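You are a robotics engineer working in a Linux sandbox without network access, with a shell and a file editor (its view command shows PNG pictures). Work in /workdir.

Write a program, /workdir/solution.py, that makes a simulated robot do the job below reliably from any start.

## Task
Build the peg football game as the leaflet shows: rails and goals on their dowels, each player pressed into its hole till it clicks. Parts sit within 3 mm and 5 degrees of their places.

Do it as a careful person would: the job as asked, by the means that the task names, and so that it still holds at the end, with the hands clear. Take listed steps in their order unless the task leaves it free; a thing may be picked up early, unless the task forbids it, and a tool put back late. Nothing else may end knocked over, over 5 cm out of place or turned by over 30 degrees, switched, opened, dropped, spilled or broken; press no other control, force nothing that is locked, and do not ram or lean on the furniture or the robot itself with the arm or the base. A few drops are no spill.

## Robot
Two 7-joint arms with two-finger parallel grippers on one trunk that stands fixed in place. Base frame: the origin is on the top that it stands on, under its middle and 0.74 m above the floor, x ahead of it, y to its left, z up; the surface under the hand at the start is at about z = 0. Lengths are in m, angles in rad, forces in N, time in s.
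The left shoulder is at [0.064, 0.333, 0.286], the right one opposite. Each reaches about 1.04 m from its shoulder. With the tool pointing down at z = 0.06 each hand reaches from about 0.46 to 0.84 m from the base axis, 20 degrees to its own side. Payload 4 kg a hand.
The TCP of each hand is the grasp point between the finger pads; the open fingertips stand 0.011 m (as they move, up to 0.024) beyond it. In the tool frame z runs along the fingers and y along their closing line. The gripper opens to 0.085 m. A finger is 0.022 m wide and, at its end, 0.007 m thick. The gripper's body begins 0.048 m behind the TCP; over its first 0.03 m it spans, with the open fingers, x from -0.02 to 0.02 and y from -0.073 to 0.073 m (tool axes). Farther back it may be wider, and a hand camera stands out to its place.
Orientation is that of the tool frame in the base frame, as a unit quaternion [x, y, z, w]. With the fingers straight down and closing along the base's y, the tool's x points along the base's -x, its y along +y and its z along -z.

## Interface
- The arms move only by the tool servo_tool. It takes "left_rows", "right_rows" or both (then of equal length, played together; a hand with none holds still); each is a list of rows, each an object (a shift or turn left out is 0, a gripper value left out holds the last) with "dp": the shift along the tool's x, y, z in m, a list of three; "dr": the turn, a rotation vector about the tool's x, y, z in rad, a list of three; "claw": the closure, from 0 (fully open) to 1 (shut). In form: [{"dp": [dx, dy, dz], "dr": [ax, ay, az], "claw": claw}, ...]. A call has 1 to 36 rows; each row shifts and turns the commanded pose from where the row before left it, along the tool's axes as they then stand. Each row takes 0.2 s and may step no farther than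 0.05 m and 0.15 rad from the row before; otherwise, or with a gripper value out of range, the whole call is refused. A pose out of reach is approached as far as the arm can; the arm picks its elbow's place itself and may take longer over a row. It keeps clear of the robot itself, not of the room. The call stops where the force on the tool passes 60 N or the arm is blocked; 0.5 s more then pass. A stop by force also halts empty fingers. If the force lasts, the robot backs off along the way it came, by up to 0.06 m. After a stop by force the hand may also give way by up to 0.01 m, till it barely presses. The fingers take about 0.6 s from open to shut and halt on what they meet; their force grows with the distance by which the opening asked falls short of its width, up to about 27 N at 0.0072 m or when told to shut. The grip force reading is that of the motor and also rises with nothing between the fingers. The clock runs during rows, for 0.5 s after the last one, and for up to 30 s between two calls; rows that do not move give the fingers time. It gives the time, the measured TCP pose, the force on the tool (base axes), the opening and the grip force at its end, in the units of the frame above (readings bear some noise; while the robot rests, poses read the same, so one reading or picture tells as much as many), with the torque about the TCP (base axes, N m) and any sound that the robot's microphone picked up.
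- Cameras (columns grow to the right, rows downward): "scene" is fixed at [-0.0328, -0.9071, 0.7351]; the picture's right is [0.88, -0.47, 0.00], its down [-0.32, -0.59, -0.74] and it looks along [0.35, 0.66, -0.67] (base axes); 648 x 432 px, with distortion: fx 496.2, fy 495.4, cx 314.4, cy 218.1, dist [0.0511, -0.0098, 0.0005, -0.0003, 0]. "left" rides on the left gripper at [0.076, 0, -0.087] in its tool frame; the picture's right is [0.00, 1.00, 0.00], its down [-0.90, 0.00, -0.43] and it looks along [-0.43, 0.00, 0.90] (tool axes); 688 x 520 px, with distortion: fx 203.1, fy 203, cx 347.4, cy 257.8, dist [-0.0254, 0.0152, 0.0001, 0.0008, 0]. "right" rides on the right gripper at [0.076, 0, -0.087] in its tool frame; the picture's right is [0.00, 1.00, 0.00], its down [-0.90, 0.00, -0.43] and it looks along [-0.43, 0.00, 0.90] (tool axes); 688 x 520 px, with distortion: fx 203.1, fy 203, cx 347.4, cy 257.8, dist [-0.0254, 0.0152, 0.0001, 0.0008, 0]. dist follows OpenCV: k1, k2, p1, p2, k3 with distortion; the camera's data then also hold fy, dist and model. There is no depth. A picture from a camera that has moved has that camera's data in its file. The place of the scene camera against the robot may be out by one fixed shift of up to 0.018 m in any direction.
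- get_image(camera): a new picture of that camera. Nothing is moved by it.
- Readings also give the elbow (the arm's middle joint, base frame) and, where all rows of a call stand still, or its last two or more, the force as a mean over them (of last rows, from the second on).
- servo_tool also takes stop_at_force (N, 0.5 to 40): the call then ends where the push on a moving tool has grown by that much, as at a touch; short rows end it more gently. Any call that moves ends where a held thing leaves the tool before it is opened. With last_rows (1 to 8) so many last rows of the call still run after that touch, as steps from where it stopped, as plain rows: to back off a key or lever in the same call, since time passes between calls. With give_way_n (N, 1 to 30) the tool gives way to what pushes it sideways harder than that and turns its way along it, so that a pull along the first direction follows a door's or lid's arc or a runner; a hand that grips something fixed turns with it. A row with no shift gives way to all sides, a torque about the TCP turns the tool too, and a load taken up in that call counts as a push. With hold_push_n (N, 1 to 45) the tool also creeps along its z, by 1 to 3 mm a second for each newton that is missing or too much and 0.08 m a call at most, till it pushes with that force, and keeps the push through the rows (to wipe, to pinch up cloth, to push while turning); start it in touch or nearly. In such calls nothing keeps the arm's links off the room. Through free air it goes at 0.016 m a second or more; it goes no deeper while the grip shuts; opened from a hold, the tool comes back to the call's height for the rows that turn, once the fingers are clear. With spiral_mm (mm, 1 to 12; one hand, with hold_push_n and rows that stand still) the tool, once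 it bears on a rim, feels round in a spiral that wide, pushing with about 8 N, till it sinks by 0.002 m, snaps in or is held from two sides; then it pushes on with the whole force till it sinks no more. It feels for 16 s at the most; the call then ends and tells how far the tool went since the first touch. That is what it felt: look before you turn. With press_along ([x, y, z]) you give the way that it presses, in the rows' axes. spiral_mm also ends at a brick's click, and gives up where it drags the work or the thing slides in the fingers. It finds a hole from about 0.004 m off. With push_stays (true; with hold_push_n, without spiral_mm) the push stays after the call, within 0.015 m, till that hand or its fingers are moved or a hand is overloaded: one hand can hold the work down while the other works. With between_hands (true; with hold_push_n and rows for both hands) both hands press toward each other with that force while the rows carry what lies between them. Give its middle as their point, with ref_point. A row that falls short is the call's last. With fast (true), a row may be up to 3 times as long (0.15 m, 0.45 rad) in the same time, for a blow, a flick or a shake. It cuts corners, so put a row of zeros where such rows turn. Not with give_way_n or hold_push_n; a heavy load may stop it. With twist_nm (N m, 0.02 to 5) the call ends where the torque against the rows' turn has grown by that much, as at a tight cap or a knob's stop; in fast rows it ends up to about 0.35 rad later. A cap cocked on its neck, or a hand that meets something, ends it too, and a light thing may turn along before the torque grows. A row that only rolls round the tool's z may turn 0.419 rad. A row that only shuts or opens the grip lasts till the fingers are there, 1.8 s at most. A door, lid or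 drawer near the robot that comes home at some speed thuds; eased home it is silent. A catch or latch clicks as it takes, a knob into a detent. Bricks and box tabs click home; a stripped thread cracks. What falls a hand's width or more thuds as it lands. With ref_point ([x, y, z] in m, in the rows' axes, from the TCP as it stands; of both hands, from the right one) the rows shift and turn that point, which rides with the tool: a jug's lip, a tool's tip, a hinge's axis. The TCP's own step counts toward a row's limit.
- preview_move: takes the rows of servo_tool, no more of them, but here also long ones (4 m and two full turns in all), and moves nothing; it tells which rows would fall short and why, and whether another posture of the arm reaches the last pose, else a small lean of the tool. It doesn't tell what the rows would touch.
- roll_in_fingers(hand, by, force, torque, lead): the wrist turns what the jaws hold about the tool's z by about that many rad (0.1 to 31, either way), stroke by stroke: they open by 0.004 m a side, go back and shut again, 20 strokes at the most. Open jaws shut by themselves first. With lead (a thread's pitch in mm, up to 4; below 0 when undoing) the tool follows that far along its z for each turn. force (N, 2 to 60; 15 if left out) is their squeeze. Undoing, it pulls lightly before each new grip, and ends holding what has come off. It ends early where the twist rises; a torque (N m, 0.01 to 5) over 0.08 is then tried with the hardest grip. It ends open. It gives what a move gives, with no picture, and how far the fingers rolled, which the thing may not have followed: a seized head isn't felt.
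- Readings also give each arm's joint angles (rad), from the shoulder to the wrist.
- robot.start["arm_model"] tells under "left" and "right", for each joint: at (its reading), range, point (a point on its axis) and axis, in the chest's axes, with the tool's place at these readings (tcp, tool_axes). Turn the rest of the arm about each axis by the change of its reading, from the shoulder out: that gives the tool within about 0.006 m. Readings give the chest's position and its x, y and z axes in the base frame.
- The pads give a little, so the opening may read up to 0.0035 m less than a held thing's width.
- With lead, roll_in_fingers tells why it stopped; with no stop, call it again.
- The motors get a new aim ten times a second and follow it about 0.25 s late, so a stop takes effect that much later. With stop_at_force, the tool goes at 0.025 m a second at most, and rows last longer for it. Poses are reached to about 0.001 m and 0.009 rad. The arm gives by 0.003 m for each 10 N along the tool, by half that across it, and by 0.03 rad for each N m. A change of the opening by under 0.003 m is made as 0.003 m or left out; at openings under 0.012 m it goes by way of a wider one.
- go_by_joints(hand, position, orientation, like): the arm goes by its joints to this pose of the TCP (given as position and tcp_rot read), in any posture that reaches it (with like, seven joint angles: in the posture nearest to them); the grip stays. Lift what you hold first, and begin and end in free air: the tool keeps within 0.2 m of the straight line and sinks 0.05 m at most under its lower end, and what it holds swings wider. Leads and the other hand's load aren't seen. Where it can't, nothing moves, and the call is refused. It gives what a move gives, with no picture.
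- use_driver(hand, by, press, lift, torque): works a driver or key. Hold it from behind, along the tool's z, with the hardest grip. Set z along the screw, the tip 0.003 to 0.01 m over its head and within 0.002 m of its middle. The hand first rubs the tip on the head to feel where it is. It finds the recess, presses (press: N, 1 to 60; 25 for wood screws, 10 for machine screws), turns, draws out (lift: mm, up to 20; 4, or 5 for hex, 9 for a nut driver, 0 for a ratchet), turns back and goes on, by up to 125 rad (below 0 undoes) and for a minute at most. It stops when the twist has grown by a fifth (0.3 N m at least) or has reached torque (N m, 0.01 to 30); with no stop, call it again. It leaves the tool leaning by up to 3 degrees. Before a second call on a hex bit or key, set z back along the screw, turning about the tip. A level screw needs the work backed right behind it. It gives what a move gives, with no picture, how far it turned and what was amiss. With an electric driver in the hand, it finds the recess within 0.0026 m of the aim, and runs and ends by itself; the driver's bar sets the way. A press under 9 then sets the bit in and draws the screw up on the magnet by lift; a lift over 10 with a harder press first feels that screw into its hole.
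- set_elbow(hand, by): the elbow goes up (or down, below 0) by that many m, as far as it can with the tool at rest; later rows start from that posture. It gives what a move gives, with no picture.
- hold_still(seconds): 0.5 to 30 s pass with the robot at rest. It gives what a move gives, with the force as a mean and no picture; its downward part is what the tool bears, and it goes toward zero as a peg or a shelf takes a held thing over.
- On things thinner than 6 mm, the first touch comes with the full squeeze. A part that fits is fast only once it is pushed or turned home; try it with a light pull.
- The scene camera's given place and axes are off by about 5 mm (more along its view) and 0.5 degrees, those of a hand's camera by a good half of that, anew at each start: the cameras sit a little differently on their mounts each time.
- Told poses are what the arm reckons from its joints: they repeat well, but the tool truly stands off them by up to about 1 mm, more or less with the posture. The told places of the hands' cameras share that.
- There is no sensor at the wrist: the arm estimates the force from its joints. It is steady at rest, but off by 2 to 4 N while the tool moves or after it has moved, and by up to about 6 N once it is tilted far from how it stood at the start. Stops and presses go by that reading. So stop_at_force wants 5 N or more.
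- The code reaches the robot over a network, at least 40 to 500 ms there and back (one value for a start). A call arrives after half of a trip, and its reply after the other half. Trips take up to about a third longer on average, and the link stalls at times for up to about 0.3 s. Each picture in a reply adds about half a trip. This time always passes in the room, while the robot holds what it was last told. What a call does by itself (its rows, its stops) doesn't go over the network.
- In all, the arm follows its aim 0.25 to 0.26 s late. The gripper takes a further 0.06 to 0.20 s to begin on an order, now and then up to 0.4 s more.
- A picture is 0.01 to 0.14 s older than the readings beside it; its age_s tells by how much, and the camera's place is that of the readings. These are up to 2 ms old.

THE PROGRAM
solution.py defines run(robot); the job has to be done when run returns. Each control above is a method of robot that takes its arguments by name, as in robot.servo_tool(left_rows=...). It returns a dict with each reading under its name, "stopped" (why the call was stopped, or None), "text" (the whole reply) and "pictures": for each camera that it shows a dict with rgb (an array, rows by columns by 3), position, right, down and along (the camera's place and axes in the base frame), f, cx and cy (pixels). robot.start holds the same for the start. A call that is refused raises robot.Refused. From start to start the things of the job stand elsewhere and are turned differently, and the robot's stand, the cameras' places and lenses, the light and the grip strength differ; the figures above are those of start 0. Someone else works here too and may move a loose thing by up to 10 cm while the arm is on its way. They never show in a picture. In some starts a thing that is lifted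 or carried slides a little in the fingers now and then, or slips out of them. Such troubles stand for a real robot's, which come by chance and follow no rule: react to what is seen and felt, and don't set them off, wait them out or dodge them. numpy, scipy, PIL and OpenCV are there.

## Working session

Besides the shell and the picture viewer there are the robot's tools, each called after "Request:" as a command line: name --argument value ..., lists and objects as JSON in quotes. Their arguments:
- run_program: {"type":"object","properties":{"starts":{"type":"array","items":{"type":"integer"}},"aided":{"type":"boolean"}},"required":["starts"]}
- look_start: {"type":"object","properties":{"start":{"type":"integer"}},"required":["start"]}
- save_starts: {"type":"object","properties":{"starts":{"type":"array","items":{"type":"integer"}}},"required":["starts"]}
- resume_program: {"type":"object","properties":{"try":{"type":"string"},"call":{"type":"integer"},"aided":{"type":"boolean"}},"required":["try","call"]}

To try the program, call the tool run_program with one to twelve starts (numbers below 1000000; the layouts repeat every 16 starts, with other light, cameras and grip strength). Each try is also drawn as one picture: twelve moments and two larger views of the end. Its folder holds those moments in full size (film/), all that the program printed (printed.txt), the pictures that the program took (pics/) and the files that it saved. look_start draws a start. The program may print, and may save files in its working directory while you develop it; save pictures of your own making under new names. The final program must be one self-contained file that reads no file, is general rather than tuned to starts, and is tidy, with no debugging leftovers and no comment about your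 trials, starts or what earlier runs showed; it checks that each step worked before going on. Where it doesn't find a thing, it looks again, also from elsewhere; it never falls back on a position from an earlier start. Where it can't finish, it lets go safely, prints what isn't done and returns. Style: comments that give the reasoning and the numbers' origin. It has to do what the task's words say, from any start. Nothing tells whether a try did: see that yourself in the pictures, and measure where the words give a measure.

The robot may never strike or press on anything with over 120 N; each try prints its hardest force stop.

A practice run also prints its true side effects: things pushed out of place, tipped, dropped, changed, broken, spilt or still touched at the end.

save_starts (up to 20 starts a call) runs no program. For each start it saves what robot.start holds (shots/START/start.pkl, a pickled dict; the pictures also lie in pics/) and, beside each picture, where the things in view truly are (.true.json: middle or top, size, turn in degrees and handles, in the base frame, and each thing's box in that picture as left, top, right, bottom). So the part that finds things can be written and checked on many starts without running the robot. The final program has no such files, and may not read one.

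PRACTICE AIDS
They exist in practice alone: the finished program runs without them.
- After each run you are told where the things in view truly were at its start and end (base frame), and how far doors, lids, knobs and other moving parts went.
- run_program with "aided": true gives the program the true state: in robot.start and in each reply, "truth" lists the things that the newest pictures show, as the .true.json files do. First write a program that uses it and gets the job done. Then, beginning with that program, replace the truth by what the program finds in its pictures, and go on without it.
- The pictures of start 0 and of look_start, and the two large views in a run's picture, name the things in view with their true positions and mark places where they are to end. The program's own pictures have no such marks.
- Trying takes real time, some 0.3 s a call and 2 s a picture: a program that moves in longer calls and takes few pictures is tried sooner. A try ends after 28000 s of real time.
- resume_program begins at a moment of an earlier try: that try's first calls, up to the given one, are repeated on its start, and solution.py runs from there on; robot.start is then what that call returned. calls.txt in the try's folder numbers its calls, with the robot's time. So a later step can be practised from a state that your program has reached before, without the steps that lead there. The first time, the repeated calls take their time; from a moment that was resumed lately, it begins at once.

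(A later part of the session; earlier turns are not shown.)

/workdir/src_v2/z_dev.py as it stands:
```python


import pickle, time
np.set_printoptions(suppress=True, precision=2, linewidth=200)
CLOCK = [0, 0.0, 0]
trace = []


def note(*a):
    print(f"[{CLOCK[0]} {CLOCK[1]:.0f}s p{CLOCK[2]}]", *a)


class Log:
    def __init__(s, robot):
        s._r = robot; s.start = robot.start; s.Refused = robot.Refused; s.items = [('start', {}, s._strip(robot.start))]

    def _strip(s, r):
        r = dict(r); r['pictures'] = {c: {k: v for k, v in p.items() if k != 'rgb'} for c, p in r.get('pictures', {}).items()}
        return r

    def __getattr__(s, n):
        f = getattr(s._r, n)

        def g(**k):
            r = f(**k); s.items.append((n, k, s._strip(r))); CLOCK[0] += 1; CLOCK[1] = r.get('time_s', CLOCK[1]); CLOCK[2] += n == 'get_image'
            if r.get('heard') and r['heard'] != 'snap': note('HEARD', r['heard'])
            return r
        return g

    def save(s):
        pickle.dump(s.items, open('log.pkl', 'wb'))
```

```bash
cd /workdir && cat src/e_arm.py src/f_plan.py
```

```text
# ------------------------------------------------------------------------------------------------
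# One arm
# ------------------------------------------------------------------------------------------------
UPPER_ARM, FOREARM, WRIST_TO_TCP = 0.4208, 0.3143, 0.3095      # from the arm model's joint axes
CARRY_LEVEL = 0.125        # TCP height at which a held goal or peg passes 15 mm over a seated goal


def angle_about(a, b, axis):
    return np.arctan2(dot(np.cross(a, b), axis), dot(a, b))


def heading_and_tilt(tool):
    """Splits a tool's orientation into its camera's heading and its tilt from straight down."""
    heading = yaw_of(tool @ DOWN)
    return heading, turn_of(tool @ DOWN @ flat(0, 0, 0, -heading))


def rows_between(start, poses):
    rows = []
    for T in poses:
        step, start = inv(start) @ T, T
        rows.append({"dp": step[:3, 3].tolist(), "dr": turn_of(step).tolist()})
    return rows


class Arm:
    def __init__(self, robot, name):
        self.robot, self.name = robot, name
        model = robot.start["arm_model"][name]
        self.shoulder = np.append(model["point"][0][:2], model["point"][1][2]) + robot.start["chest position"]
        self.roll_sense = np.sign(np.dot(model["axis"][6], model["tool_axes"][2]))
        self.mount, self.calibrated = np.eye(4), False
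        self.clicked = False
        self.read(robot.start)
        self.aim = self.tool        # rows are steps from the commanded pose, so it is tracked here

    def read(self, reply):
        self.tool = pose(reply[self.name + "_position"], Rotation.from_quat(reply[self.name + "_tcp_rot"]).as_rotvec())
        self.gap = reply[self.name + "_finger_gap"]
        self.force = np.array(reply[self.name + "_contact_force"])
        self.roll = self.roll_sense * reply[self.name + "_joint angles"][6]
        self.clicked |= any(sound in str(reply.get("heard")) for sound in ("snap", "click"))
        self.reply = reply  #DEV

    def view_of(self, picture):
        return View(picture, self.mount, self.tool, self.gap)

    def look(self):
        return self.view_of(self.robot.get_image(camera=self.name)["pictures"][self.name])

    # ---- what the arm can reach ----

    def posture(self, tools):
        """Shoulder-to-wrist distance and the three wrist angles for tool poses, with the elbow up."""
        y, z = tools[..., :3, 1], tools[..., :3, 2]
        out = tools[..., :3, 3] - WRIST_TO_TCP * z - self.shoulder
        span, ahead = norm(out), unit(out)
        side = unit(np.cross(UP, ahead))
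        c = np.clip((UPPER_ARM ** 2 + span ** 2 - FOREARM ** 2) / (2 * UPPER_ARM * span), -1, 1)[..., None]
        forearm = unit(out - UPPER_ARM * (c * ahead + np.sqrt(1 - c * c) * np.cross(ahead, side)))
        hinge = unit(np.cross(forearm, z))
        return span, angle_about(side, hinge, forearm), angle_about(forearm, z, hinge), angle_about(hinge, -y, z)

    def strain(self, tools):
        """0 for easy poses, 1 near a limit and steeply more beyond it. The elbow's range allows a
        span of 0.244 to 0.735 m; the wrist flips when straight, bends to 2.04 and rolls to 3.05."""
        span, twist, bend, roll = self.posture(tools)
        limits = ((span, 0.28, 0.255), (span, 0.68, 0.72), (bend, 0.3, 0.12), (bend, 1.8, 1.98),
                  (np.abs(twist), 1.1, 1.7), (np.abs(roll), 2.6, 2.92))
        return sum(np.maximum((value - easy) / (hard - easy), 0) ** 4 for value, easy, hard in limits)

    def raised(self, tool, level):
        """The pose lifted to a level, or higher where the wrist would come too near the shoulder."""
        tool = shifted(tool, max(level - tool[2, 3], 0) * UP)
        out = tool[:3, 3] - WRIST_TO_TCP * tool[:3, 2] - self.shoulder
        lack = 0.265 ** 2 - dot(out[:2], out[:2])
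        return shifted(tool, max(np.sqrt(lack) - out[2], 0) * UP) if lack > 0 else tool

    def route(self, start, goal, roll, level=CARRY_LEVEL):
        """Poses that lead up to a level, across and down to the goal, and the wrist's roll there.
        The way bends round the arm's own foot, and the wrist turns the way its joint allows."""
        a, b = self.raised(start, level), self.raised(goal, level)
        (heading_a, tilt_a), (heading_b, tilt_b) = heading_and_tilt(a), heading_and_tilt(b)
        out_a, out_b = a[:3, 3] - self.shoulder, b[:3, 3] - self.shoulder
        ways = []
        for turn in wrap(heading_b - heading_a) + 2 * np.pi * np.array([0, -1, 1]):
            count = int(max(norm(out_b - out_a) / 0.04, np.hypot(turn, norm(tilt_b - tilt_a)) / 0.135)) + 1
            way = []
            for t in np.arange(count + 1) / count:
                out = out_a + t * (out_b - out_a)
                least = min(0.27, (1 - t) * norm(out_a[:2]) + t * norm(out_b[:2]))
                out[:2] *= max(1, least / norm(out[:2]))
                tool = pose(self.shoulder + out, tilt_a + t * (tilt_b - tilt_a)) @ hand_at((0, 0, 0), heading_a + t * turn)
                way.append(self.raised(tool, level))
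            rolls = np.unwrap(np.append(roll, self.posture(np.array(way))[3]))
            ways.append((abs(rolls[-1]), way, rolls[-1]))
        _, way, roll = min(ways, key=lambda w: w[0])
        return way + [goal], roll

    def can_follow(self, goals):
        """Asks the robot whether the routes through these poses are in reach and clear of itself."""
        poses, roll = [self.aim], self.roll
        for goal in goals:
            way, roll = self.route(poses[-1], goal, roll)
            poses += way[:-2:4] + way[-2:]
        if len(poses) > 37:
            poses = [poses[i] for i in np.linspace(0, len(poses) - 1, 37).round().astype(int)]
        reply = self.robot.preview_move(**{self.name + "_rows": rows_between(self.aim, poses[1:])})
        note("preview", reply["text"][:300]) if "fall short" in reply["text"] else None  #DEV
        return "fall short" not in reply["text"]

    # ---- moving ----

    def play(self, poses, step=0.045, gap=None, **options):
        """Moves through the poses in rows of at most `step` and 0.14 rad. Returns why it stopped, if it did."""
        fine = [self.aim]
        for T in poses:
            start, move = fine[-1], inv(fine[-1]) @ T
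            count = int(np.ceil(max(norm(move[:3, 3]) / step, norm(turn_of(move)) / 0.14) - 1e-6))
            fine += [start @ pose(t * move[:3, 3], t * turn_of(move)) for t in np.linspace(0, 1, count + 1)[1:]]
        rows = rows_between(self.aim, fine[1:]) or [{}]
        if gap is not None:
            rows[0]["claw"] = float(np.clip(1 - gap / FULL_GAP, 0, 1))
        for first in range(0, len(rows), 36):
            reply = self.robot.servo_tool(**{self.name + "_rows": rows[first:first + 36]}, **options)
            self.read(reply)
            if reply["stopped"]:
                note("stopped", reply["stopped"][:200], reply.get("heard")) if "stop_at_force" not in options or "force on the tool changed" not in reply["stopped"] else None  #DEV
                self.aim = self.tool
                return reply["stopped"]
        self.aim = fine[-1]
        return None

    def go(self, poses, **options):
        """A move through free air, which has to arrive."""
        start = self.aim
        stopped = self.play(poses, **options)
        if stopped:
            raise Trouble(f"the {self.name} hand was stopped: {stopped}")
        if norm(self.tool[:3, 3] - self.aim[:3, 3]) > 12 * MM:
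            # The robot keeps aiming at the pose that it fell short of; back in reach, both agree again.
            self.play(poses[-2::-1] + [start])
            self.aim = self.tool
            raise Trouble(f"the {self.name} hand did not arrive")

    def lower(self, goal):
        """A short way down where something may be in the way. 8 N is twice the force reading's error."""
        self.go([goal], step=0.005, stop_at_force=8)

    def travel(self, goal, level=CARRY_LEVEL, **options):
        self.go(self.route(self.aim, goal, self.roll, level)[0], **options)

    def rise(self, height, **options):
        self.go([shifted(self.aim, height * UP)], **options)

    def settle(self, goal, points, within=0.55 * MM):
        """Brings points that ride on the tool to where the goal has them. Each aim is met with a
        fresh error of about 0.5 mm and 0.3 degrees, so only half of a small miss is asked for again."""
        for _ in range(5):
            miss = norm((apply(goal, points) - apply(self.tool, points)) * (1, 1, 0.4)).max()
            if miss < within:
                break
            rest = inv(self.tool) @ goal
            share = 1.0 if miss > 1.5 * MM else 0.5
            self.go([self.aim @ pose(share * rest[:3, 3], share * turn_of(rest))])
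        note("settled", (miss / MM).round(2)) if miss > 1.2 * MM else None  #DEV

    def set_gap(self, gap):
        self.play([], gap=gap)

    def push_down(self, distance, force, step=1.2 * MM):
        """Goes down till the push has grown by `force`; tells whether it did. At 6 mm/s the arm's
        lag of 0.25 s adds about 4 N."""
        return self.play([shifted(self.aim, -distance * UP)], step=step, stop_at_force=force) is not None

    def press_straight(self, goal, force, depth):
        """Presses down in steps of 2 mm (5 N) till it clicks, the push reaches `force` or the tool
        is `depth` above the goal. The loaded arm bends sideways, which would cock a peg by several
        degrees and jam it, so each step also steers back over the goal."""
        for step in range(25):
            if self.clicked or self.force[2] > force or self.tool[2, 3] < goal[2, 3] + depth:
                break
            drift = (goal[:3, 3] - self.tool[:3, 3]) * (1, 1, 0)
            down = 2 * MM * (norm(drift) < 1.5 * MM or step % 3 == 2)
            if self.play([shifted(self.aim, 0.7 * drift - down * UP)]):
                break
            trace.append(((self.tool[:3, 3] - goal[:3, 3]) / MM).round(1).tolist() + [self.force[2]])  #DEV
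        note("press", len(trace), trace[-2:], self.clicked); trace.clear()  #DEV

    def let_go(self, opening):
        """The arm is unloaded first, or it would spring down as the fingers open."""
        self.go([shifted(self.aim, self.tool[:3, 3] - self.aim[:3, 3])])
        self.set_gap(opening)

    def feel_for_hole(self):
        """Lets the robot spiral on the rim until the part sinks."""
        down = (self.tool[:3, :3].T @ -UP).tolist()
        self.read(self.robot.servo_tool(**{self.name + "_rows": [{}] * 3}, hold_push_n=8, spiral_mm=3, press_along=down))
        self.aim = self.tool
        note("spiral", self.reply["stopped"], self.reply.get("heard"))  #DEV

    def park(self):
        """Waits high on its own side, 35 degrees outward, where the other arm never has to go."""
        outward = 0.6 * np.sign(self.shoulder[1])
        spot = self.shoulder + (0.34 * np.cos(outward), 0.34 * np.sin(outward), -0.03)
        if norm(self.tool[:3, 3] - spot) > 0.02:
            self.travel(hand_at(spot, outward), level=0.18)


# ------------------------------------------------------------------------------------------------
# Choosing hand and grip
# ------------------------------------------------------------------------------------------------
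CAMERA_AHEAD = 76 * MM
CAMERA_BOX = np.array([(0.02, -0.046, -0.125), (0.1, 0.046, -0.072)])
LEANS = np.radians([0, 8, 15, 22, 30, -10, -20, -30])      # an upright tool cannot work near its shoulder
IMPOSSIBLE = 30.0                                          # cost above which a pose is not used
PADS_GIVE = 3.5 * MM                                       # the opening may read this much under a width


def corners(boxes):
    picks = np.array([(i, j, k) for i in (0, 1) for j in (0, 1) for k in (0, 1)])
    return np.concatenate([np.where(picks, hi, lo) for lo, hi in boxes])


def over_board(board, points, margin):
    return np.all(np.abs(apply(inv(board), points)[..., :2]) < BOARD_HALF + margin, -1)


class Grip:
    """The tool's pose in a part's frame. The pads' middle line goes through `middle`, and their
    lowest corner stays `floor` above the part's base. `opening` is the gap on the way in and out."""

    def __init__(self, middle, floor, width, opening, heading, lean, cost=0.0):
        middle, floor = np.array(middle) * MM, floor * MM
        self.width, self.opening = width * MM, opening * MM
        along = (middle[2] - floor - FINGER_HALF * abs(np.sin(lean))) / np.cos(lean)
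        self.tool = hand_at(middle, heading, lean) @ pose((0, 0, along - tip_reach(self.width)))
        self.cost = cost + 4 * lean ** 2


def grips_for(shape):
    """Sizes in mm. All grips leave 4 mm for slip before the fingers land on the board or a goal's tabs."""
    if shape.sort == "player":
        return [Grip((0, 0, 13), 4, 15, 30, 0, lean) for lean in LEANS]
    if shape.sort == "goal":
        return [Grip((0, 0, 30), 14, 64, opening, heading, lean, 0.3 * (heading == 0) + (80 - opening) / 8)
                for heading in (0, np.pi) for lean in LEANS for opening in (80, 72)]
    # A rail is best taken in its middle, but a seated goal bars the middle of an end rail. Off its
    # middle a rail droops unless the pads cover its whole height.
    return [Grip((x, 0, 13), floor, 14, opening, 0, lean, abs(x) / 60 + (floor - 4) / 4 + (28 - opening) / 8)
            for x in (0, -30, 30, -55, 55, -62, 62, -70, 70) for lean in LEANS for opening in (28, 20)
            for floor in ((4, 10) if abs(x) <= 30 else (4,))]


class Room:
    """What the hand has to keep clear of: table and board, the parts (as balls), the mast at the
    origin, and the leaflet's stand, which leans back by 30 degrees from just behind the farthest part."""

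    def __init__(self, board, balls, farthest):
        self.board, self.balls, self.farthest = board, balls, farthest

    def crowding(self, tools, gap):
        """0 for poses with 6 mm to spare all round, 2 at 2 mm, and steeply more when nearer."""
        boxes = np.concatenate([hand_boxes(gap), CAMERA_BOX[None]])
        outline = np.einsum("nij,pj->npi", tools[:, :3, :3], corners(boxes)) + tools[:, None, :3, 3]
        beyond = (outline[..., 0] - np.tan(np.pi / 6) * outline[..., 2]).max(1) - self.farthest
        cost = 3 * ramp(beyond, -0.03, 0.0) ** 2 + 300 * np.maximum(beyond, 0)
        cost += 3 * np.maximum(1 - (norm(outline[..., :2]).min(1) - 0.04) / 0.03, 0) ** 2
        height = (outline[..., 2] - self.board[2, 3] * over_board(self.board, outline, 2 * MM)).min(1)
        cost += 2 * np.maximum(1 - height / (2 * MM), 0) ** 4
        near = self.balls[norm(self.balls[:, None, :3] - tools[:, :3, 3]).min(1) < 0.13]
        if len(near):
            local = np.einsum("nji,nbj->nbi", tools[:, :3, :3], near[:, :3] - tools[:, None, :3, 3])[:, :, None]
            outside = np.maximum(boxes[:, 0] - local, local - boxes[:, 1])
            spare = (norm(np.maximum(outside, 0)) + np.minimum(outside.max(-1), 0)).min(2) - near[:, 3]
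            cost += 2 * np.maximum((6 * MM - spare.min(1)) / (4 * MM), 0) ** 4
        return cost


def pose_costs(arm, room, tools, gap):
    """Cost of working at each pose, coming straight down to it from the carrying level."""
    tools = np.array(tools)
    above = np.array([arm.raised(T, CARRY_LEVEL) for T in tools])
    cost = np.maximum(arm.strain(tools), arm.strain(above)) + 0.04 * arm.posture(tools)[3] ** 2
    in_reach = cost < IMPOSSIBLE
    if in_reach.any():
        cost[in_reach] += np.maximum(*(room.crowding(pose(z * UP) @ tools[in_reach], gap) for z in (0, 0.015)))
    return cost


def best_turn(arm, room, shape, T, grip):
    """Among the turns that leave a part the same, the one that is easiest for a grip: cost and pose."""
    turned = [T @ flat(0, 0, 0, turn) for turn in shape.turns]
    costs = pose_costs(arm, room, [part @ grip.tool for part in turned], grip.opening)
    return costs.min(), turned[int(costs.argmin())]
```

```bash
cd /workdir && cat src/g_scene.py src/z_dev.py
```

```text
# ------------------------------------------------------------------------------------------------
# What is known of the things on the table
# ------------------------------------------------------------------------------------------------
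def calibrate(views, boards):
    """The camera's place on its mount, from the pitch's lines in pictures of several poses; also the
    board's pose and the lines' miss in pixels. The mount's spread is that of the data sheet."""
    marks = []
    for view, board in zip(views, boards):
        points = apply(board, PITCH.points)
        good, uv, n = find_lines(view, points, PITCH.along @ board[:3, :3].T, 2 * MM)
        good &= view.sees(points) & (np.abs(dot(view.project(points) - uv, n)) < 0.9)
        marks.append((view, PITCH.points[good], uv[good], n[good]))

    def board_at(x):
        return flat(boards[0][0, 3] + x[6], boards[0][1, 3] + x[7], BOARD_TOP + x[8], yaw_of(boards[0]) + x[9])

    def misses(x):
        mount = pose(x[:3], x[3:6])
        return np.concatenate([dot(view.project(apply(board_at(x), points), view.told @ mount) - uv, n)
                               for view, points, uv, n in marks] + [x[:3] / 0.003, x[3:6] / 0.005, [x[8] / 0.0002]])

    best = least_squares(misses, np.zeros(10), loss="soft_l1", f_scale=0.3, x_scale=1e-3)
    note("mount", best.x[:3] / MM, np.degrees(best.x[3:6]), best.x[8] / MM, np.percentile(np.abs(best.fun), [50, 90]))  #DEV
    return pose(best.x[:3], best.x[3:6]), board_at(best.x), np.percentile(np.abs(best.fun), 90)


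def balls_of(shape, T):
    return np.column_stack([apply(T, shape.balls[:, :3]), shape.balls[:, 3]])


def space_between(a, b):
    """The least distance between two sets of balls."""
    return (norm(a[:, None, :3] - b[:, :3]) - a[:, None, 3] - b[:, 3]).min(initial=1.0)


class Part:
    """A loose part and its pose when last seen."""

    def __init__(self, shape, T):
        self.shape, self.T = shape, T
        self.tries = 0
        self.faced = shape.sort != "goal"       # whether it is known which way round it stands
        self.grip = self.held = None            # in the hand: the grip, and its pose in the tool's frame

    def update(self, T, view):
        """Takes over a new measure, turned like the last one unless the picture shows a goal's net.
        Beyond 0.2 m a goal's posts are too few pixels wide to be sure."""
        turns = [0, np.pi] if self.shape.sort == "goal" else self.shape.turns
        self.T = max((T @ flat(0, 0, 0, turn) for turn in turns), key=lambda turned: turned[:3, 0] @ self.T[:3, 0])
        if self.shape.sort == "goal":
            turned, near = facing(view, self.T), norm(view.eye - T[:3, 3]) < 0.2
            if turned is not None and (near or not self.faced):
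                self.T, self.faced = turned, near


class Place:
    """A place on the board, as a pose in the board's frame."""

    def __init__(self, shape, x, y, turn):
        self.shape, self.seat = shape, flat(x * MM, y * MM, 0, turn)
        self.name = f"the {shape.name} at ({x:g}, {y:g}) mm on the board"
        self.filled = False                     # a part has been put there
        self.clicked = False
        self.done = False                       # it is known to sit home


class Scene:
    def __init__(self):
        self.board = None
        self.steps = [[Place(SHAPES[name], *spot) for spot in spots] for name, spots in STEPS]
        self.places = sum(self.steps, [])
        self.loose = []                         # the one seen longest ago first
        self.homes = []                         # shapes and poses of the parts as they were laid out

    def parts(self, shape):
        return [part for part in self.loose if part.shape is shape]

    def wanted(self, shape):
        return sum(place.shape is shape and not place.filled for place in self.places)

    def missing(self, shape):
        return self.wanted(shape) - len(self.parts(shape))

    def add(self, shape, T, views):
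        """Notes a part that was seen. With one too many, the oldest sighting is of a part that has moved."""
        known = [part for part in self.parts(shape) if norm(part.T[:3, 3] - T[:3, 3]) < 0.02]
        part = known[0] if known else Part(shape, T)
        for view in views:
            part.update(T, view)
        self.loose = [other for other in self.loose if other is not part] + [part]
        if self.missing(shape) < 0:
            self.loose.remove(self.parts(shape)[0])
        if not known and sum(home is shape for home, _ in self.homes) < self.wanted(shape):
            self.homes.append((shape, part.T))
        note("found", shape.name, T[:3, 3] / MM, round(np.degrees(yaw_of(part.T))), round(np.degrees(tilt_of(part.T)))) if not known else None  #DEV

    def take_stock(self, views, shapes):
        """Notes the loose parts that stand upright beside the board."""
        for shape in filter(self.wanted, shapes):
            for T in find_standing(views, shape):
                if not over_board(self.board, T[:3, 3], 0.01):
                    self.add(shape, T, views)

    def balls(self, but=None):
        """All parts but one, and the bare dowels of all places but one, as obstacles."""
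        balls = [balls_of(part.shape, part.T) for part in self.loose if part is not but]
        for place in self.places:
            seat = self.board @ place.seat
            if place.filled and place is not but:
                balls.append(balls_of(place.shape, seat))
            elif place.shape.sort != "player" and place is not but:
                balls.append(np.column_stack([apply(seat, place.shape.joints + 7 * MM * UP), [3 * MM] * 2]))
        return np.concatenate(balls)

    def room(self, but=None):
        # The stand is behind the board and the trays; what was dropped later tells nothing of it.
        edge = apply(self.board, corners([(np.append(-BOARD_HALF, 0), np.append(BOARD_HALF, 0))]))[:, 0].max()
        farthest = max([edge + 0.01] + [balls_of(*home)[:, 0].max() for home in self.homes])
        return Room(self.board, self.balls(but), farthest)


import pickle, time
np.set_printoptions(suppress=True, precision=2, linewidth=200)
CLOCK = [0, 0.0, 0]
trace = []
np.set_printoptions(legacy='1.25')


import io, builtins
NOTES = io.StringIO()


def note(*a):
    builtins.print(f"[{CLOCK[0]} {CLOCK[1]:.0f}s p{CLOCK[2]}]", *a, file=NOTES)


def print(*a):
    note("##", *a); builtins.print(f"[{CLOCK[0]}]", str(a[0])[:170])


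class Log:
    def __init__(s, robot):
        s._r = robot; s.start = robot.start; s.Refused = robot.Refused; s.items = [('start', {}, s._strip(robot.start))]

    def _strip(s, r):
        r = dict(r); r['pictures'] = {c: {k: v for k, v in p.items() if k != 'rgb'} for c, p in r.get('pictures', {}).items()}
        return r

    def __getattr__(s, n):
        f = getattr(s._r, n)

        def g(**k):
            r = f(**k); s.items.append((n, k, s._strip(r))); CLOCK[0] += 1; CLOCK[1] = r.get('time_s', CLOCK[1]); CLOCK[2] += n == 'get_image'
            if r.get('heard') and r['heard'] != 'snap': note('HEARD', r['heard'])
            return r
        return g

    def save(s):
        pickle.dump(s.items, open('log.pkl', 'wb'))
        open('notes.txt', 'w').write(NOTES.getvalue())
```

```bash
cd /workdir && cat src/h_job.py
```

```text
# ------------------------------------------------------------------------------------------------
# The job
# ------------------------------------------------------------------------------------------------
ATTEMPTS = 6
TOLERANCE = 3 * MM                              # from the task


class Builder:
    def __init__(self, robot):
        self.robot = robot
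        self.arms = [Arm(robot, "right"), Arm(robot, "left")]
        self.arm = None                         # the one at work; the other is parked
        self.scene = Scene()
        self.load = None                        # the part in the hand
        self.lead = None                        # where a part went missing
        self.board_lost = True
        self.first_views = [arm.view_of(robot.start["pictures"][arm.name]) for arm in self.arms]

    # ---- looking ----

    def use(self, arm):
        if arm is not self.arm:
            for other in self.arms:
                if other is not arm:
                    other.park()
            self.arm = arm

    def sweep(self):
        """Pictures of the whole table, from three directions about each shoulder."""
        for arm in sorted(self.arms, key=lambda a: a is not self.arm):
            for azimuth in np.array([0.0, -0.75, 0.75]) * np.sign(arm.shoulder[1]):
                self.use(arm)
                spot = arm.shoulder + (0.26 * np.cos(azimuth), 0.26 * np.sin(azimuth), -0.07)
                arm.travel(hand_at(spot, azimuth), gap=FULL_GAP)
                yield arm.look()

    def overviews(self, spot):
        """Pictures from 0.19 m over a spot, which then lies amid what the open fingers leave in
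        sight, with a whole side rail around it. Up to three, from headings far apart."""
        headings, room = np.radians(np.arange(0, 360, 20)), self.scene.room()

        def options(arm):
            out = (spot - arm.shoulder) * (1, 1, 0)
            middle = (arm.shoulder + unit(out) * np.clip(norm(out), 0.22, 0.6)) * (1, 1, 0) + 0.19 * UP
            tools = np.array([hand_at(middle, heading) for heading in headings])
            costs = pose_costs(arm, room, tools, FULL_GAP) + 20 * norm((middle - spot)[:2])
            return np.median(costs) + 0.7 * (arm is not self.arm), arm, tools, costs

        _, arm, tools, costs = min(map(options, self.arms), key=lambda option: option[0])
        self.calibrate(arm)
        costs += 0.1 * np.abs(wrap(headings - yaw_of(arm.tool @ DOWN)))
        taken = []
        for i in np.argsort(costs):
            if costs[i] < IMPOSSIBLE and all(abs(wrap(headings[i] - h)) > 1.6 for h in taken) and arm.can_follow([tools[i]]):
                taken.append(headings[i])
                arm.travel(tools[i], gap=FULL_GAP)
                yield arm.look()

    def find_the_board(self):
        """In the first pictures, or later where it was; then all over the table."""
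        near = self.first_views[::-1] if self.scene.board is None else self.overviews(self.scene.board[:3, 3])
        for view in itertools.chain(near, self.sweep()):
            board = find_board(view, BOARD_TOP)
            if board is not None:
                self.scene.board, self.board_lost = board, False
                return
        raise Trouble("the board is not to be seen")

    def board_in(self, view):
        """Measures the board anew; someone may have moved it."""
        board = fit_board(view, self.scene.board)
        if board is None:
            self.board_lost = True
            raise Trouble("the board is not where it was")
        self.scene.board = board
        return board

    def calibrate(self, arm):
        """Before an arm's first work: pictures of the board from three headings tell the camera's
        sideways place on the hand; two heights and the board's known level tell the rest."""
        self.use(arm)
        if arm.calibrated or self.board_lost:
            return
        views, boards = [], []
        middle = self.scene.board[:3, 3]
        out = unit((middle - arm.shoulder) * (1, 1, 0))
        azimuth = np.arctan2(out[1], out[0])
        for turn, along, height in ((1.6, 0.03, 0.15), (0, -0.03, 0.19), (0, 0, 0.1), (-1.6, 0.03, 0.15)):
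            spot = middle + along * out + height * UP
            arm.travel(arm.raised(hand_at(spot, azimuth + turn), 0), gap=FULL_GAP)
            views.append(arm.look())
            boards.append(self.board_in(views[-1]))
        mount, board, miss = calibrate(views, boards)
        if miss > 0.8:
            raise Trouble("the board moved while it was measured")
        arm.mount, arm.calibrated, self.scene.board = mount, True, board

    def leads(self, kin):
        """Spots at which parts of these kinds may be: where one went missing, where they were laid
        out, and where the first pictures or new ones of the whole table seem to show some."""
        if self.lead is not None:
            spot, self.lead = self.lead, None
            yield spot
        homes = [T[:3, 3] for shape, T in self.scene.homes if shape in kin]
        if homes:
            yield np.mean(homes, 0)
        for view in itertools.chain(self.first_views, self.sweep()):
            spots = [T[:3, 3] for shape in kin if self.scene.missing(shape) for T in sightings(view, shape)]
            spots = [spot for spot in spots if not over_board(self.scene.board, spot, 0.01)]
            if spots:
                yield np.median(spots, 0)

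    def look_for(self, shape):
        """Looks until the loose parts of a kind are all known, and if it can, those that lie among them."""
        scene = self.scene
        kin = [other for other in SHAPES.values() if other.sort == shape.sort]
        if not scene.missing(shape) and self.lead is None:
            return
        for spot in self.leads(kin):
            views = []
            for view in self.overviews(spot):
                views.append(view)
                if len(views) > 1:
                    scene.take_stock(views, kin)
                    if not any(map(scene.missing, kin)):
                        break
            if not scene.missing(shape):
                break

    def lose(self, part, why):
        """Forgets where a part is; the next search begins where it was."""
        self.scene.loose.remove(part)
        self.lead = part.T[:3, 3]
        raise Trouble(f"the {part.shape.name} {why}")

    # ---- taking a part ----

    def choose(self, place):
        """The hand, part and grip that best reach both the part and the place. Returns the part, with
        its grip and turned as it is to be taken, and its seat, turned as it is to be put in."""
        scene, options = self.scene, []
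        rooms = {part: scene.room(part) for part in scene.parts(place.shape)}
        room = scene.room(place)
        for arm in self.arms:
            for grip in grips_for(place.shape):
                put_cost, seat = best_turn(arm, room, place.shape, scene.board @ place.seat, grip)
                for part in rooms if put_cost < IMPOSSIBLE else ():
                    take_cost, T = best_turn(arm, rooms[part], part.shape, part.T, grip)
                    cost = grip.cost + put_cost + take_cost + 0.7 * (arm is not self.arm) + part.tries
                    if take_cost < IMPOSSIBLE:
                        options.append((cost, arm, grip, part, T, seat))
        for cost, arm, grip, part, T, seat in sorted(options, key=lambda option: option[0])[:12]:
            self.use(arm)
            if arm.can_follow([T @ grip.tool, seat @ grip.tool]):
                note("plan", place.name, arm.name, round(cost, 2), T[:3, 3] / MM, "grip", grip.tool[:3, 3] / MM, grip.opening, np.degrees(tilt_of(grip.tool @ DOWN)).round(), "headings", np.degrees([yaw_of(T @ grip.tool @ DOWN), yaw_of(seat @ grip.tool @ DOWN)]).round())  #DEV
                part.T, part.grip = T, grip
                return part, inv(scene.board) @ seat
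        raise Trouble("no grip reaches both the part and its place" if rooms else "no such part is to be seen")

    def look_from_above(self, tool):
        """A pose for a picture before a grip, best with the camera right over the work: with the
        picture from the grip itself, that gives two directions about 35 degrees apart."""
        arm, (heading, _) = self.arm, heading_and_tilt(tool)
        level = flat(tool[0, 3], tool[1, 3], max(CARRY_LEVEL, tool[2, 3] + 0.07), heading)
        shifts = ((-CAMERA_AHEAD, 0, 0), (-0.04, 0.06, 0), (-0.04, -0.06, 0), (0, 0.07, 0), (0, -0.07, 0), (0, 0, 0))
        poses = np.array([arm.raised(hand_at(apply(level, s), heading), 0) for s in shifts])
        costs = arm.strain(poses) + self.scene.room().crowding(poses, arm.gap) + 0.1 * np.arange(len(poses))
        costs += 15 * (poses[:, 2, 3] - CARRY_LEVEL) + 3 * ramp(norm(poses[:, :2, 3] - arm.shoulder[:2]), 0.2, 0.15)
        return poses[int(costs.argmin())]

    def confirm(self, part):
        """Looks whether a part and its neighbours still stand where they were, and measures them anew."""
        view, before = self.arm.look(), part.T
        best = seek_near(view, part.shape, part.T)
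        note("confirm", (best.T[:3, 3] - part.T[:3, 3]) / MM, round(best.share, 2), best.count)  #DEV
        # A rail that was pushed along itself still fits with its long edges, but not with its holes.
        if best.share < 0.6 or part.shape.sort == "rail" and not has_holes(view, part.shape, best.T):
            self.lose(part, "is not where it was")
        part.update(best.T, view)
        if part.T[:3, 0] @ before[:3, 0] < 0:
            raise Trouble("the goal faces the other way")
        tool = part.T @ part.grip.tool
        for other in list(self.scene.loose):
            if other is not part and norm((balls_of(other.shape, other.T)[:, :2] - tool[:2, 3])).min() < 0.06:
                best = seek_near(view, other.shape, other.T)
                note("neighbour", other.shape.name, round(best.share, 2), best.count) if best.share < 0.6 else None  #DEV
                if best.share > 0.7:
                    other.update(best.T, view)
                elif best.share < 0.35 and best.count > 30 and part.tries == 1:
                    self.lose(other, "next to it is not where it was")
        if self.scene.room(part).crowding(tool[None], part.grip.opening)[0] > IMPOSSIBLE:
            raise Trouble(f"the {part.shape.name} has too little room for this grip")
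        return view

    def take(self, part):
        """Grips a part and lifts it. Someone may move it at any time, so it is looked at from above,
        just over its top and between the fingers."""
        arm, shape, grip = self.arm, part.shape, part.grip
        turn = 0 if shape.sort == "player" else 0.02

        def hover():
            return part.T @ pose((shape.height + 6 * MM) * UP) @ grip.tool

        arm.travel(self.look_from_above(part.T @ grip.tool), gap=grip.opening)
        views = [self.confirm(part)]
        arm.travel(hover(), level=0)
        views.append(self.confirm(part))
        if not part.faced:
            arm.travel(arm.raised(hand_at(part.T[:3, 3], yaw_of(hover() @ DOWN)), 0.09), level=0)
            self.confirm(part)
            arm.travel(hover(), level=0)
        # Two directions tell its height: it may stand on a tray or beside it.
        part.T = fit(views, shape, part.T, (0.002, 0.002, 0.002, 0, 0, turn), (2.5, 1.5)).T
        arm.settle(hover(), np.zeros((1, 3)), 1.2 * MM)
        if arm.play([part.T @ grip.tool], step=0.005, stop_at_force=8):
            self.lose(part, "cannot be reached: the fingers met something")
        view = arm.look()
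        both = fit([views[0], view], shape, part.T, (0.002, 0.002, 0.001, 0, 0, turn), (2.5, 1.5))
        close = fit([view], shape, both.T, (0.001, 0.001, 0, 0, 0, turn / 2), (1.5,))
        note("both", (both.T[:3, 3] - part.T[:3, 3]) / MM, round(both.share, 2), round(close.share, 2), both.T[:3, 3] / MM, (close.T[:3, 3] - both.T[:3, 3]) / MM)  #DEV
        if close.share < 0.6 or shape.sort == "rail" and not has_holes(view, shape, close.T):
            self.lose(part, "moved")
        part.T = close.T
        arm.settle(part.T @ grip.tool, np.zeros((1, 3)), 1.0 * MM)
        arm.set_gap(0)
        note("gripped", arm.gap / MM, arm.force, (inv(arm.tool) @ part.T)[:3, 3] / MM)  #DEV
        if abs(arm.gap - grip.width) > PADS_GIVE:
            arm.set_gap(grip.opening)
            self.lose(part, "is not between the fingers")
        # The closing fingers have centred the part and squared it to their pads.
        part.held = pose((inv(arm.tool) @ part.T)[:3, 3] * (1, 0, 1), turn_of(inv(grip.tool)))
        self.scene.loose.remove(part)
        self.load = part
        arm.rise(0.016, step=0.005)
        if shape.sort == "rail":
            # A drooping rail would sweep over the board, so its hold is checked before it is carried.
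            arm.go([arm.raised(arm.aim, CARRY_LEVEL)])
            if not self.in_hand(arm.look()) and part.tries < 4:
                raise Trouble("the rail has sagged in the fingers")

    def in_hand(self, view):
        """Measures the held part in the tool's frame, and tells whether it is held well. It may have
        slid down the pads, and turned between them. One camera can hardly tell a player's slide from
        a shift toward the fingers' far side, nor see a rail's height and pitch; so small changes
        count as shifts, large ones as slides, and a rail is left to level itself on the dowels."""
        arm, part = self.arm, self.load
        shape, T = part.shape, arm.tool @ part.held
        if arm.gap < part.grip.width - PADS_GIVE:
            raise Trouble(f"the {shape.name} slipped out of the fingers")
        if shape.sort == "rail":
            best = fit([view], shape, T, (0.2 * MM, 0.4 * MM, 3 * MM, 0, 0.03, 0.005), (2.5, 1.5))
            change = inv(T) @ best.T
            new = T @ flat(0, change[1, 3], 0, yaw_of(change))
            well = best.share > 0.5 and tilt_of(change) < 0.07 and has_holes(view, shape, best.T)
        else:
            pads = apply(inv(part.held), (0, 0, 0.012))
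            poses = [T @ about(pads, pose(-slide * UP, (0, pitch, 0)))
                     for slide in steps(-1, 14, 1) * MM for pitch in np.radians(steps(-12, 12, 3))]
            best = seek([view], shape, poses, (0.4 * MM, 0.4 * MM, 3 * MM, 0.005, 0.03, 0.005))
            if abs(best.T[2, 3] - T[2, 3]) < 1.3 * MM:
                level = shifted(best.T, (T[2, 3] - best.T[2, 3]) * UP)
                best = fit([view], shape, level, (MM, 0.4 * MM, 0.3 * MM, 0.005, 0.02, 0.005), (2, 1.5))
            new, well = best.T, best.share > 0.6
        change = inv(T) @ best.T  #DEV
        note("in hand", change[:3, 3] / MM, np.degrees(turn_of(change)), round(best.share, 2), best.count, arm.gap / MM, "" if well else "BAD")  #DEV
        if best.share > 0.6:
            part.held = inv(arm.tool) @ new
        return well

    def put_back(self):
        """Sets the held part down where it was taken from."""
        arm, part = self.arm, self.load
        tool = part.T @ inv(part.held)
        arm.travel(arm.raised(tool, CARRY_LEVEL))
        self.in_hand(arm.look())
        tool = part.T @ inv(part.held)
        arm.play([shifted(tool, 0.014 * UP), shifted(tool, -0.002 * UP)], step=0.004, stop_at_force=6)
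        if part.shape.sort == "player" and arm.tool[2, 3] > tool[2, 3] + ENGAGE / 2:
            arm.feel_for_hole()
        arm.let_go(part.grip.opening)
        self.load = None
        self.scene.loose.append(part)

    # ---- putting it in ----

    def put(self, place, seat):
        """Feels the held part onto its dowels or into its hole, pushes it down and lets go."""
        arm, part, shape = self.arm, self.load, place.shape
        player, side_rail = shape.sort == "player", shape.name == "side rail"

        def measure(shift=0.0):
            view = arm.look()
            self.in_hand(view)
            return self.board_in(view) @ seat @ flat(shift, 0, 0) @ inv(part.held)

        # An end rail sits only 2.5 mm behind its goal, so it comes down 5 mm farther out.
        out = 5 * MM * unit(self.scene.board[:3, :3] @ seat[:3, 3]) * (shape.name == "end rail")
        # A side rail meets the end rails' tops before its dowels.
        left = shape.height if side_rail else ENGAGE
        arm.travel(arm.raised(shifted(self.scene.board @ seat @ inv(part.held), out), CARRY_LEVEL))
        arm.lower(shifted(measure(), out + (left + 6 * MM) * UP))
        # It has just 0.5 mm of play at each end; if it catches there, it is tried a little along itself.
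        shifts = iter(np.array([1.2, -1.2, 2.4, -2.4]) * MM if side_rail else ())
        shift, misses, arm.clicked = 0.0, 0, False
        while True:
            home = measure(shift)
            arm.settle(shifted(home, (left + 4 * MM) * UP), apply(part.held, shape.joints))
            arm.push_down(left + 8 * MM, 6, 1.5 * MM)
            left = arm.tool[2, 3] - home[2, 3]
            note("stage 1", (arm.tool[:3, 3] - home[:3, 3]) / MM, arm.force, arm.clicked, arm.reply[arm.name + "_ft_torque"])  #DEV
            # A peg sticks as soon as its chamfer is in; the dowels are a sliding fit.
            if left < (ENGAGE - 1.4 * MM if player else 3 * MM):
                break
            further = next(shifts, None) if left > ENGAGE + MM else None
            shift, misses = (shift, misses + 1) if further is None else (further, misses)
            if misses >= 2 and further is None:
                arm.feel_for_hole()
                left = arm.tool[2, 3] - home[2, 3]
                note("after spiral", (arm.tool[:3, 3] - home[:3, 3]) / MM)  #DEV
                if left < (ENGAGE - 1.4 * MM if player else 7 * MM):
                    break
            if misses >= 4:
                raise Trouble(f"the {shape.name} does not go in")
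            arm.rise(5 * MM)
        if player:
            arm.press_straight(home, 25, -1.5 * MM)      # the pads slip beyond about 20 N
        elif left > 1.5 * MM:
            arm.push_down(left + 6 * MM, 12)
            note("stage 2", (arm.tool[:3, 3] - home[:3, 3]) / MM, arm.force, arm.clicked)  #DEV
        arm.let_go(part.grip.opening)
        self.load, place.filled = None, True
        place.done = place.clicked = player and arm.clicked

    def pressing_pose(self, place, spot):
        """The shut fingertips on a spot, with the hand that can get there. A leaning tool touches
        it with the tips' low edge."""
        options = [(heading, lean) for lean in LEANS for heading in np.radians(np.arange(0, 360, 15))]
        tools = [hand_at(spot, heading, lean)
                 @ pose((-np.sign(lean) * (FINGER_HALF - 0.5 * MM) * (abs(lean) > 0.2), 0, -tip_reach(0)))
                 for heading, lean in options]
        for arm in sorted(self.arms, key=lambda a: a is not self.arm):
            extra = [8 * lean ** 2 + 0.1 * abs(wrap(heading - yaw_of(arm.tool @ DOWN))) for heading, lean in options]
            costs = pose_costs(arm, self.scene.room(place), tools, 0) + extra
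            for i in np.argsort(costs)[:60:4]:
                if costs[i] < IMPOSSIBLE:
                    self.use(arm)
                    if arm.can_follow([tools[i]]):
                        note("pressing pose", arm.name, np.degrees(options[i]), round(costs[i], 2))  #DEV
                        return tools[i]
        raise Trouble("no hand reaches its top")

    def lean_of(self, place):
        """How far the head of a player that is not yet home stands beside its place."""
        view = self.arm.look()
        seat, leans = self.board_in(view) @ place.seat, np.radians(steps(-8, 8, 2))
        poses = [seat @ about(place.shape.joints[0], pose(z * UP, (a, b, 0)))
                 for z in steps(0, 10, 1) * MM for a in leans for b in leans]
        best = seek([view], place.shape, poses, (0.4 * MM, 0.4 * MM, 2 * MM, 0.04, 0.04, 0.005))
        note("seat", (inv(seat) @ best.T)[:3, 3] / MM, np.degrees(turn_of(inv(seat) @ best.T)), round(best.share, 2), best.count)  #DEV
        return (apply(best.T, place.shape.tops[0]) - apply(seat, place.shape.tops[0])) * (1, 1, 0) * (best.share > 0.6)

    def press(self, place, top):
        """Presses a part home with the shut fingertips, which take more force than the pads' friction.
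        Returns how far its top then stands above where it should be."""
        loose_peg = place.shape.sort == "player" and not place.clicked
        # A player that leans is met where its head is, and drawn upright.
        off = self.lean_of(place) if loose_peg else np.zeros(3)
        home = self.pressing_pose(place, apply(self.scene.board @ place.seat, top))
        arm = self.arm
        arm.go([arm.raised(arm.aim, 0.11)])
        arm.travel(shifted(home, off + 0.016 * UP), level=0.11, gap=0)
        arm.clicked = False
        if loose_peg:
            arm.settle(shifted(home, off + 0.012 * UP), np.zeros((1, 3)))
            arm.push_down(0.018, 6)
            arm.press_straight(pose(np.append(arm.tool[:2, 3] - off[:2], home[2, 3])), 45, -2 * TOLERANCE)
            place.clicked = arm.clicked
        else:
            arm.push_down(0.024, 15, 2 * MM)
        height = arm.tool[2, 3] - home[2, 3]
        note("pressed", (arm.tool[:3, 3] - home[:3, 3]) / MM, arm.force, arm.clicked)  #DEV
        arm.go([shifted(home, 0.02 * UP)])
        return height

    def secure(self, place):
        """Presses a part home and feels whether it sits. One that doesn't counts as loose again."""
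        heights = [self.press(place, top) for top in place.shape.tops]
        player = place.shape.sort == "player"
        if min(heights) < -1.5 * TOLERANCE or max(heights) > TOLERANCE and not player:
            place.filled = place.clicked = False
            self.lead = apply(self.scene.board, place.seat[:3, 3])
            raise Trouble("it does not sit on its place")
        if player and not place.clicked:
            raise Trouble("it has not clicked yet")
        place.done = True

    # ---- the whole ----

    def recover(self):
        """Brings the hand and the knowledge of the scene in order after a step that went wrong."""
        arm = self.arm
        if self.load and arm.gap < self.load.grip.width - PADS_GIVE:
            note("DROPPED", self.load.shape.name, arm.tool[:3, 3] / MM)  #DEV
            self.load, self.lead = None, apply(arm.tool, self.load.held[:3, 3])
        if self.load:
            arm.rise(0.016, step=0.005)
            self.put_back()
        if self.board_lost:
            self.find_the_board()

    def attempt(self, name, action, *arguments):
        """Runs an action from an orderly state; a trouble is printed and left to the next attempt."""
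        try:
            self.recover()
            action(*arguments)
        except (Trouble, self.robot.Refused) as trouble:
            print(f"{name}: {trouble}")

    def fill(self, place):
        if not place.filled:
            self.look_for(place.shape)
            part, seat = self.choose(place)
            part.tries += 1
            self.calibrate(self.arm)
            self.take(part)
            self.put(place, seat)
        if not place.done:
            self.secure(place)

    def build(self):
        """The leaflet's steps in their order. A place that keeps failing waits till the others of
        its step are filled; the next step begins only when this one is whole."""
        for step in self.scene.steps:
            for place in 2 * step:
                for _ in range(ATTEMPTS):
                    if not place.done:
                        self.attempt(place.name, self.fill, place)
            if not all(place.done for place in step):
                return False
        return True

    def inspect(self):
        """Looks over the whole game once more. A part that no picture bears out will be felt for."""
        doubtful = self.scene.places
        for view in self.overviews(self.scene.board[:3, 3]):
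            board = self.board_in(view)
            fits = {place: fit([view], place.shape, board @ place.seat, (MM, MM, MM, 0, 0, 0.01)) for place in doubtful}
            note("inspect", *[f"{f.share:.2f}/{f.count}/{norm(f.T[:3, 3] - apply(board, p.seat[:3, 3])) / MM:.1f}" for p, f in fits.items()])  #DEV
            doubtful = [place for place, best in fits.items() if best.share < 0.5 or best.count < 30
                        or norm(best.T[:3, 3] - apply(board, place.seat[:3, 3])) > 2 * MM]
            if not doubtful:
                break
        for place in doubtful:
            place.done = False

    def finish(self):
        """Puts back what the hand still holds, or else lowers it where it is; takes both hands away."""
        for _ in range(3):
            try:
                if self.load:
                    self.recover()
                for arm in self.arms:
                    arm.park()
                return
            except (Trouble, self.robot.Refused) as trouble:
                print(trouble)
                if self.load:
                    self.arm.push_down(self.arm.tool[2, 3], 6, 4 * MM)
                    self.arm.set_gap(self.load.grip.opening)
                    self.load = None


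def run(robot):
    robot = Log(robot)  #DEV
    builder = Builder(robot)
    try:
        for shape in reversed(SHAPES.values()):
            builder.attempt(f"the {shape.name}s", builder.look_for, shape)
        if builder.build():
            builder.attempt("the last look", builder.inspect)
            builder.build()
    finally:
        builder.finish()
        robot.save()  #DEV
    undone = [place.name for place in builder.scene.places if not place.done]
    print("Not done: " + "; ".join(undone) if undone else "The game is built.")
```

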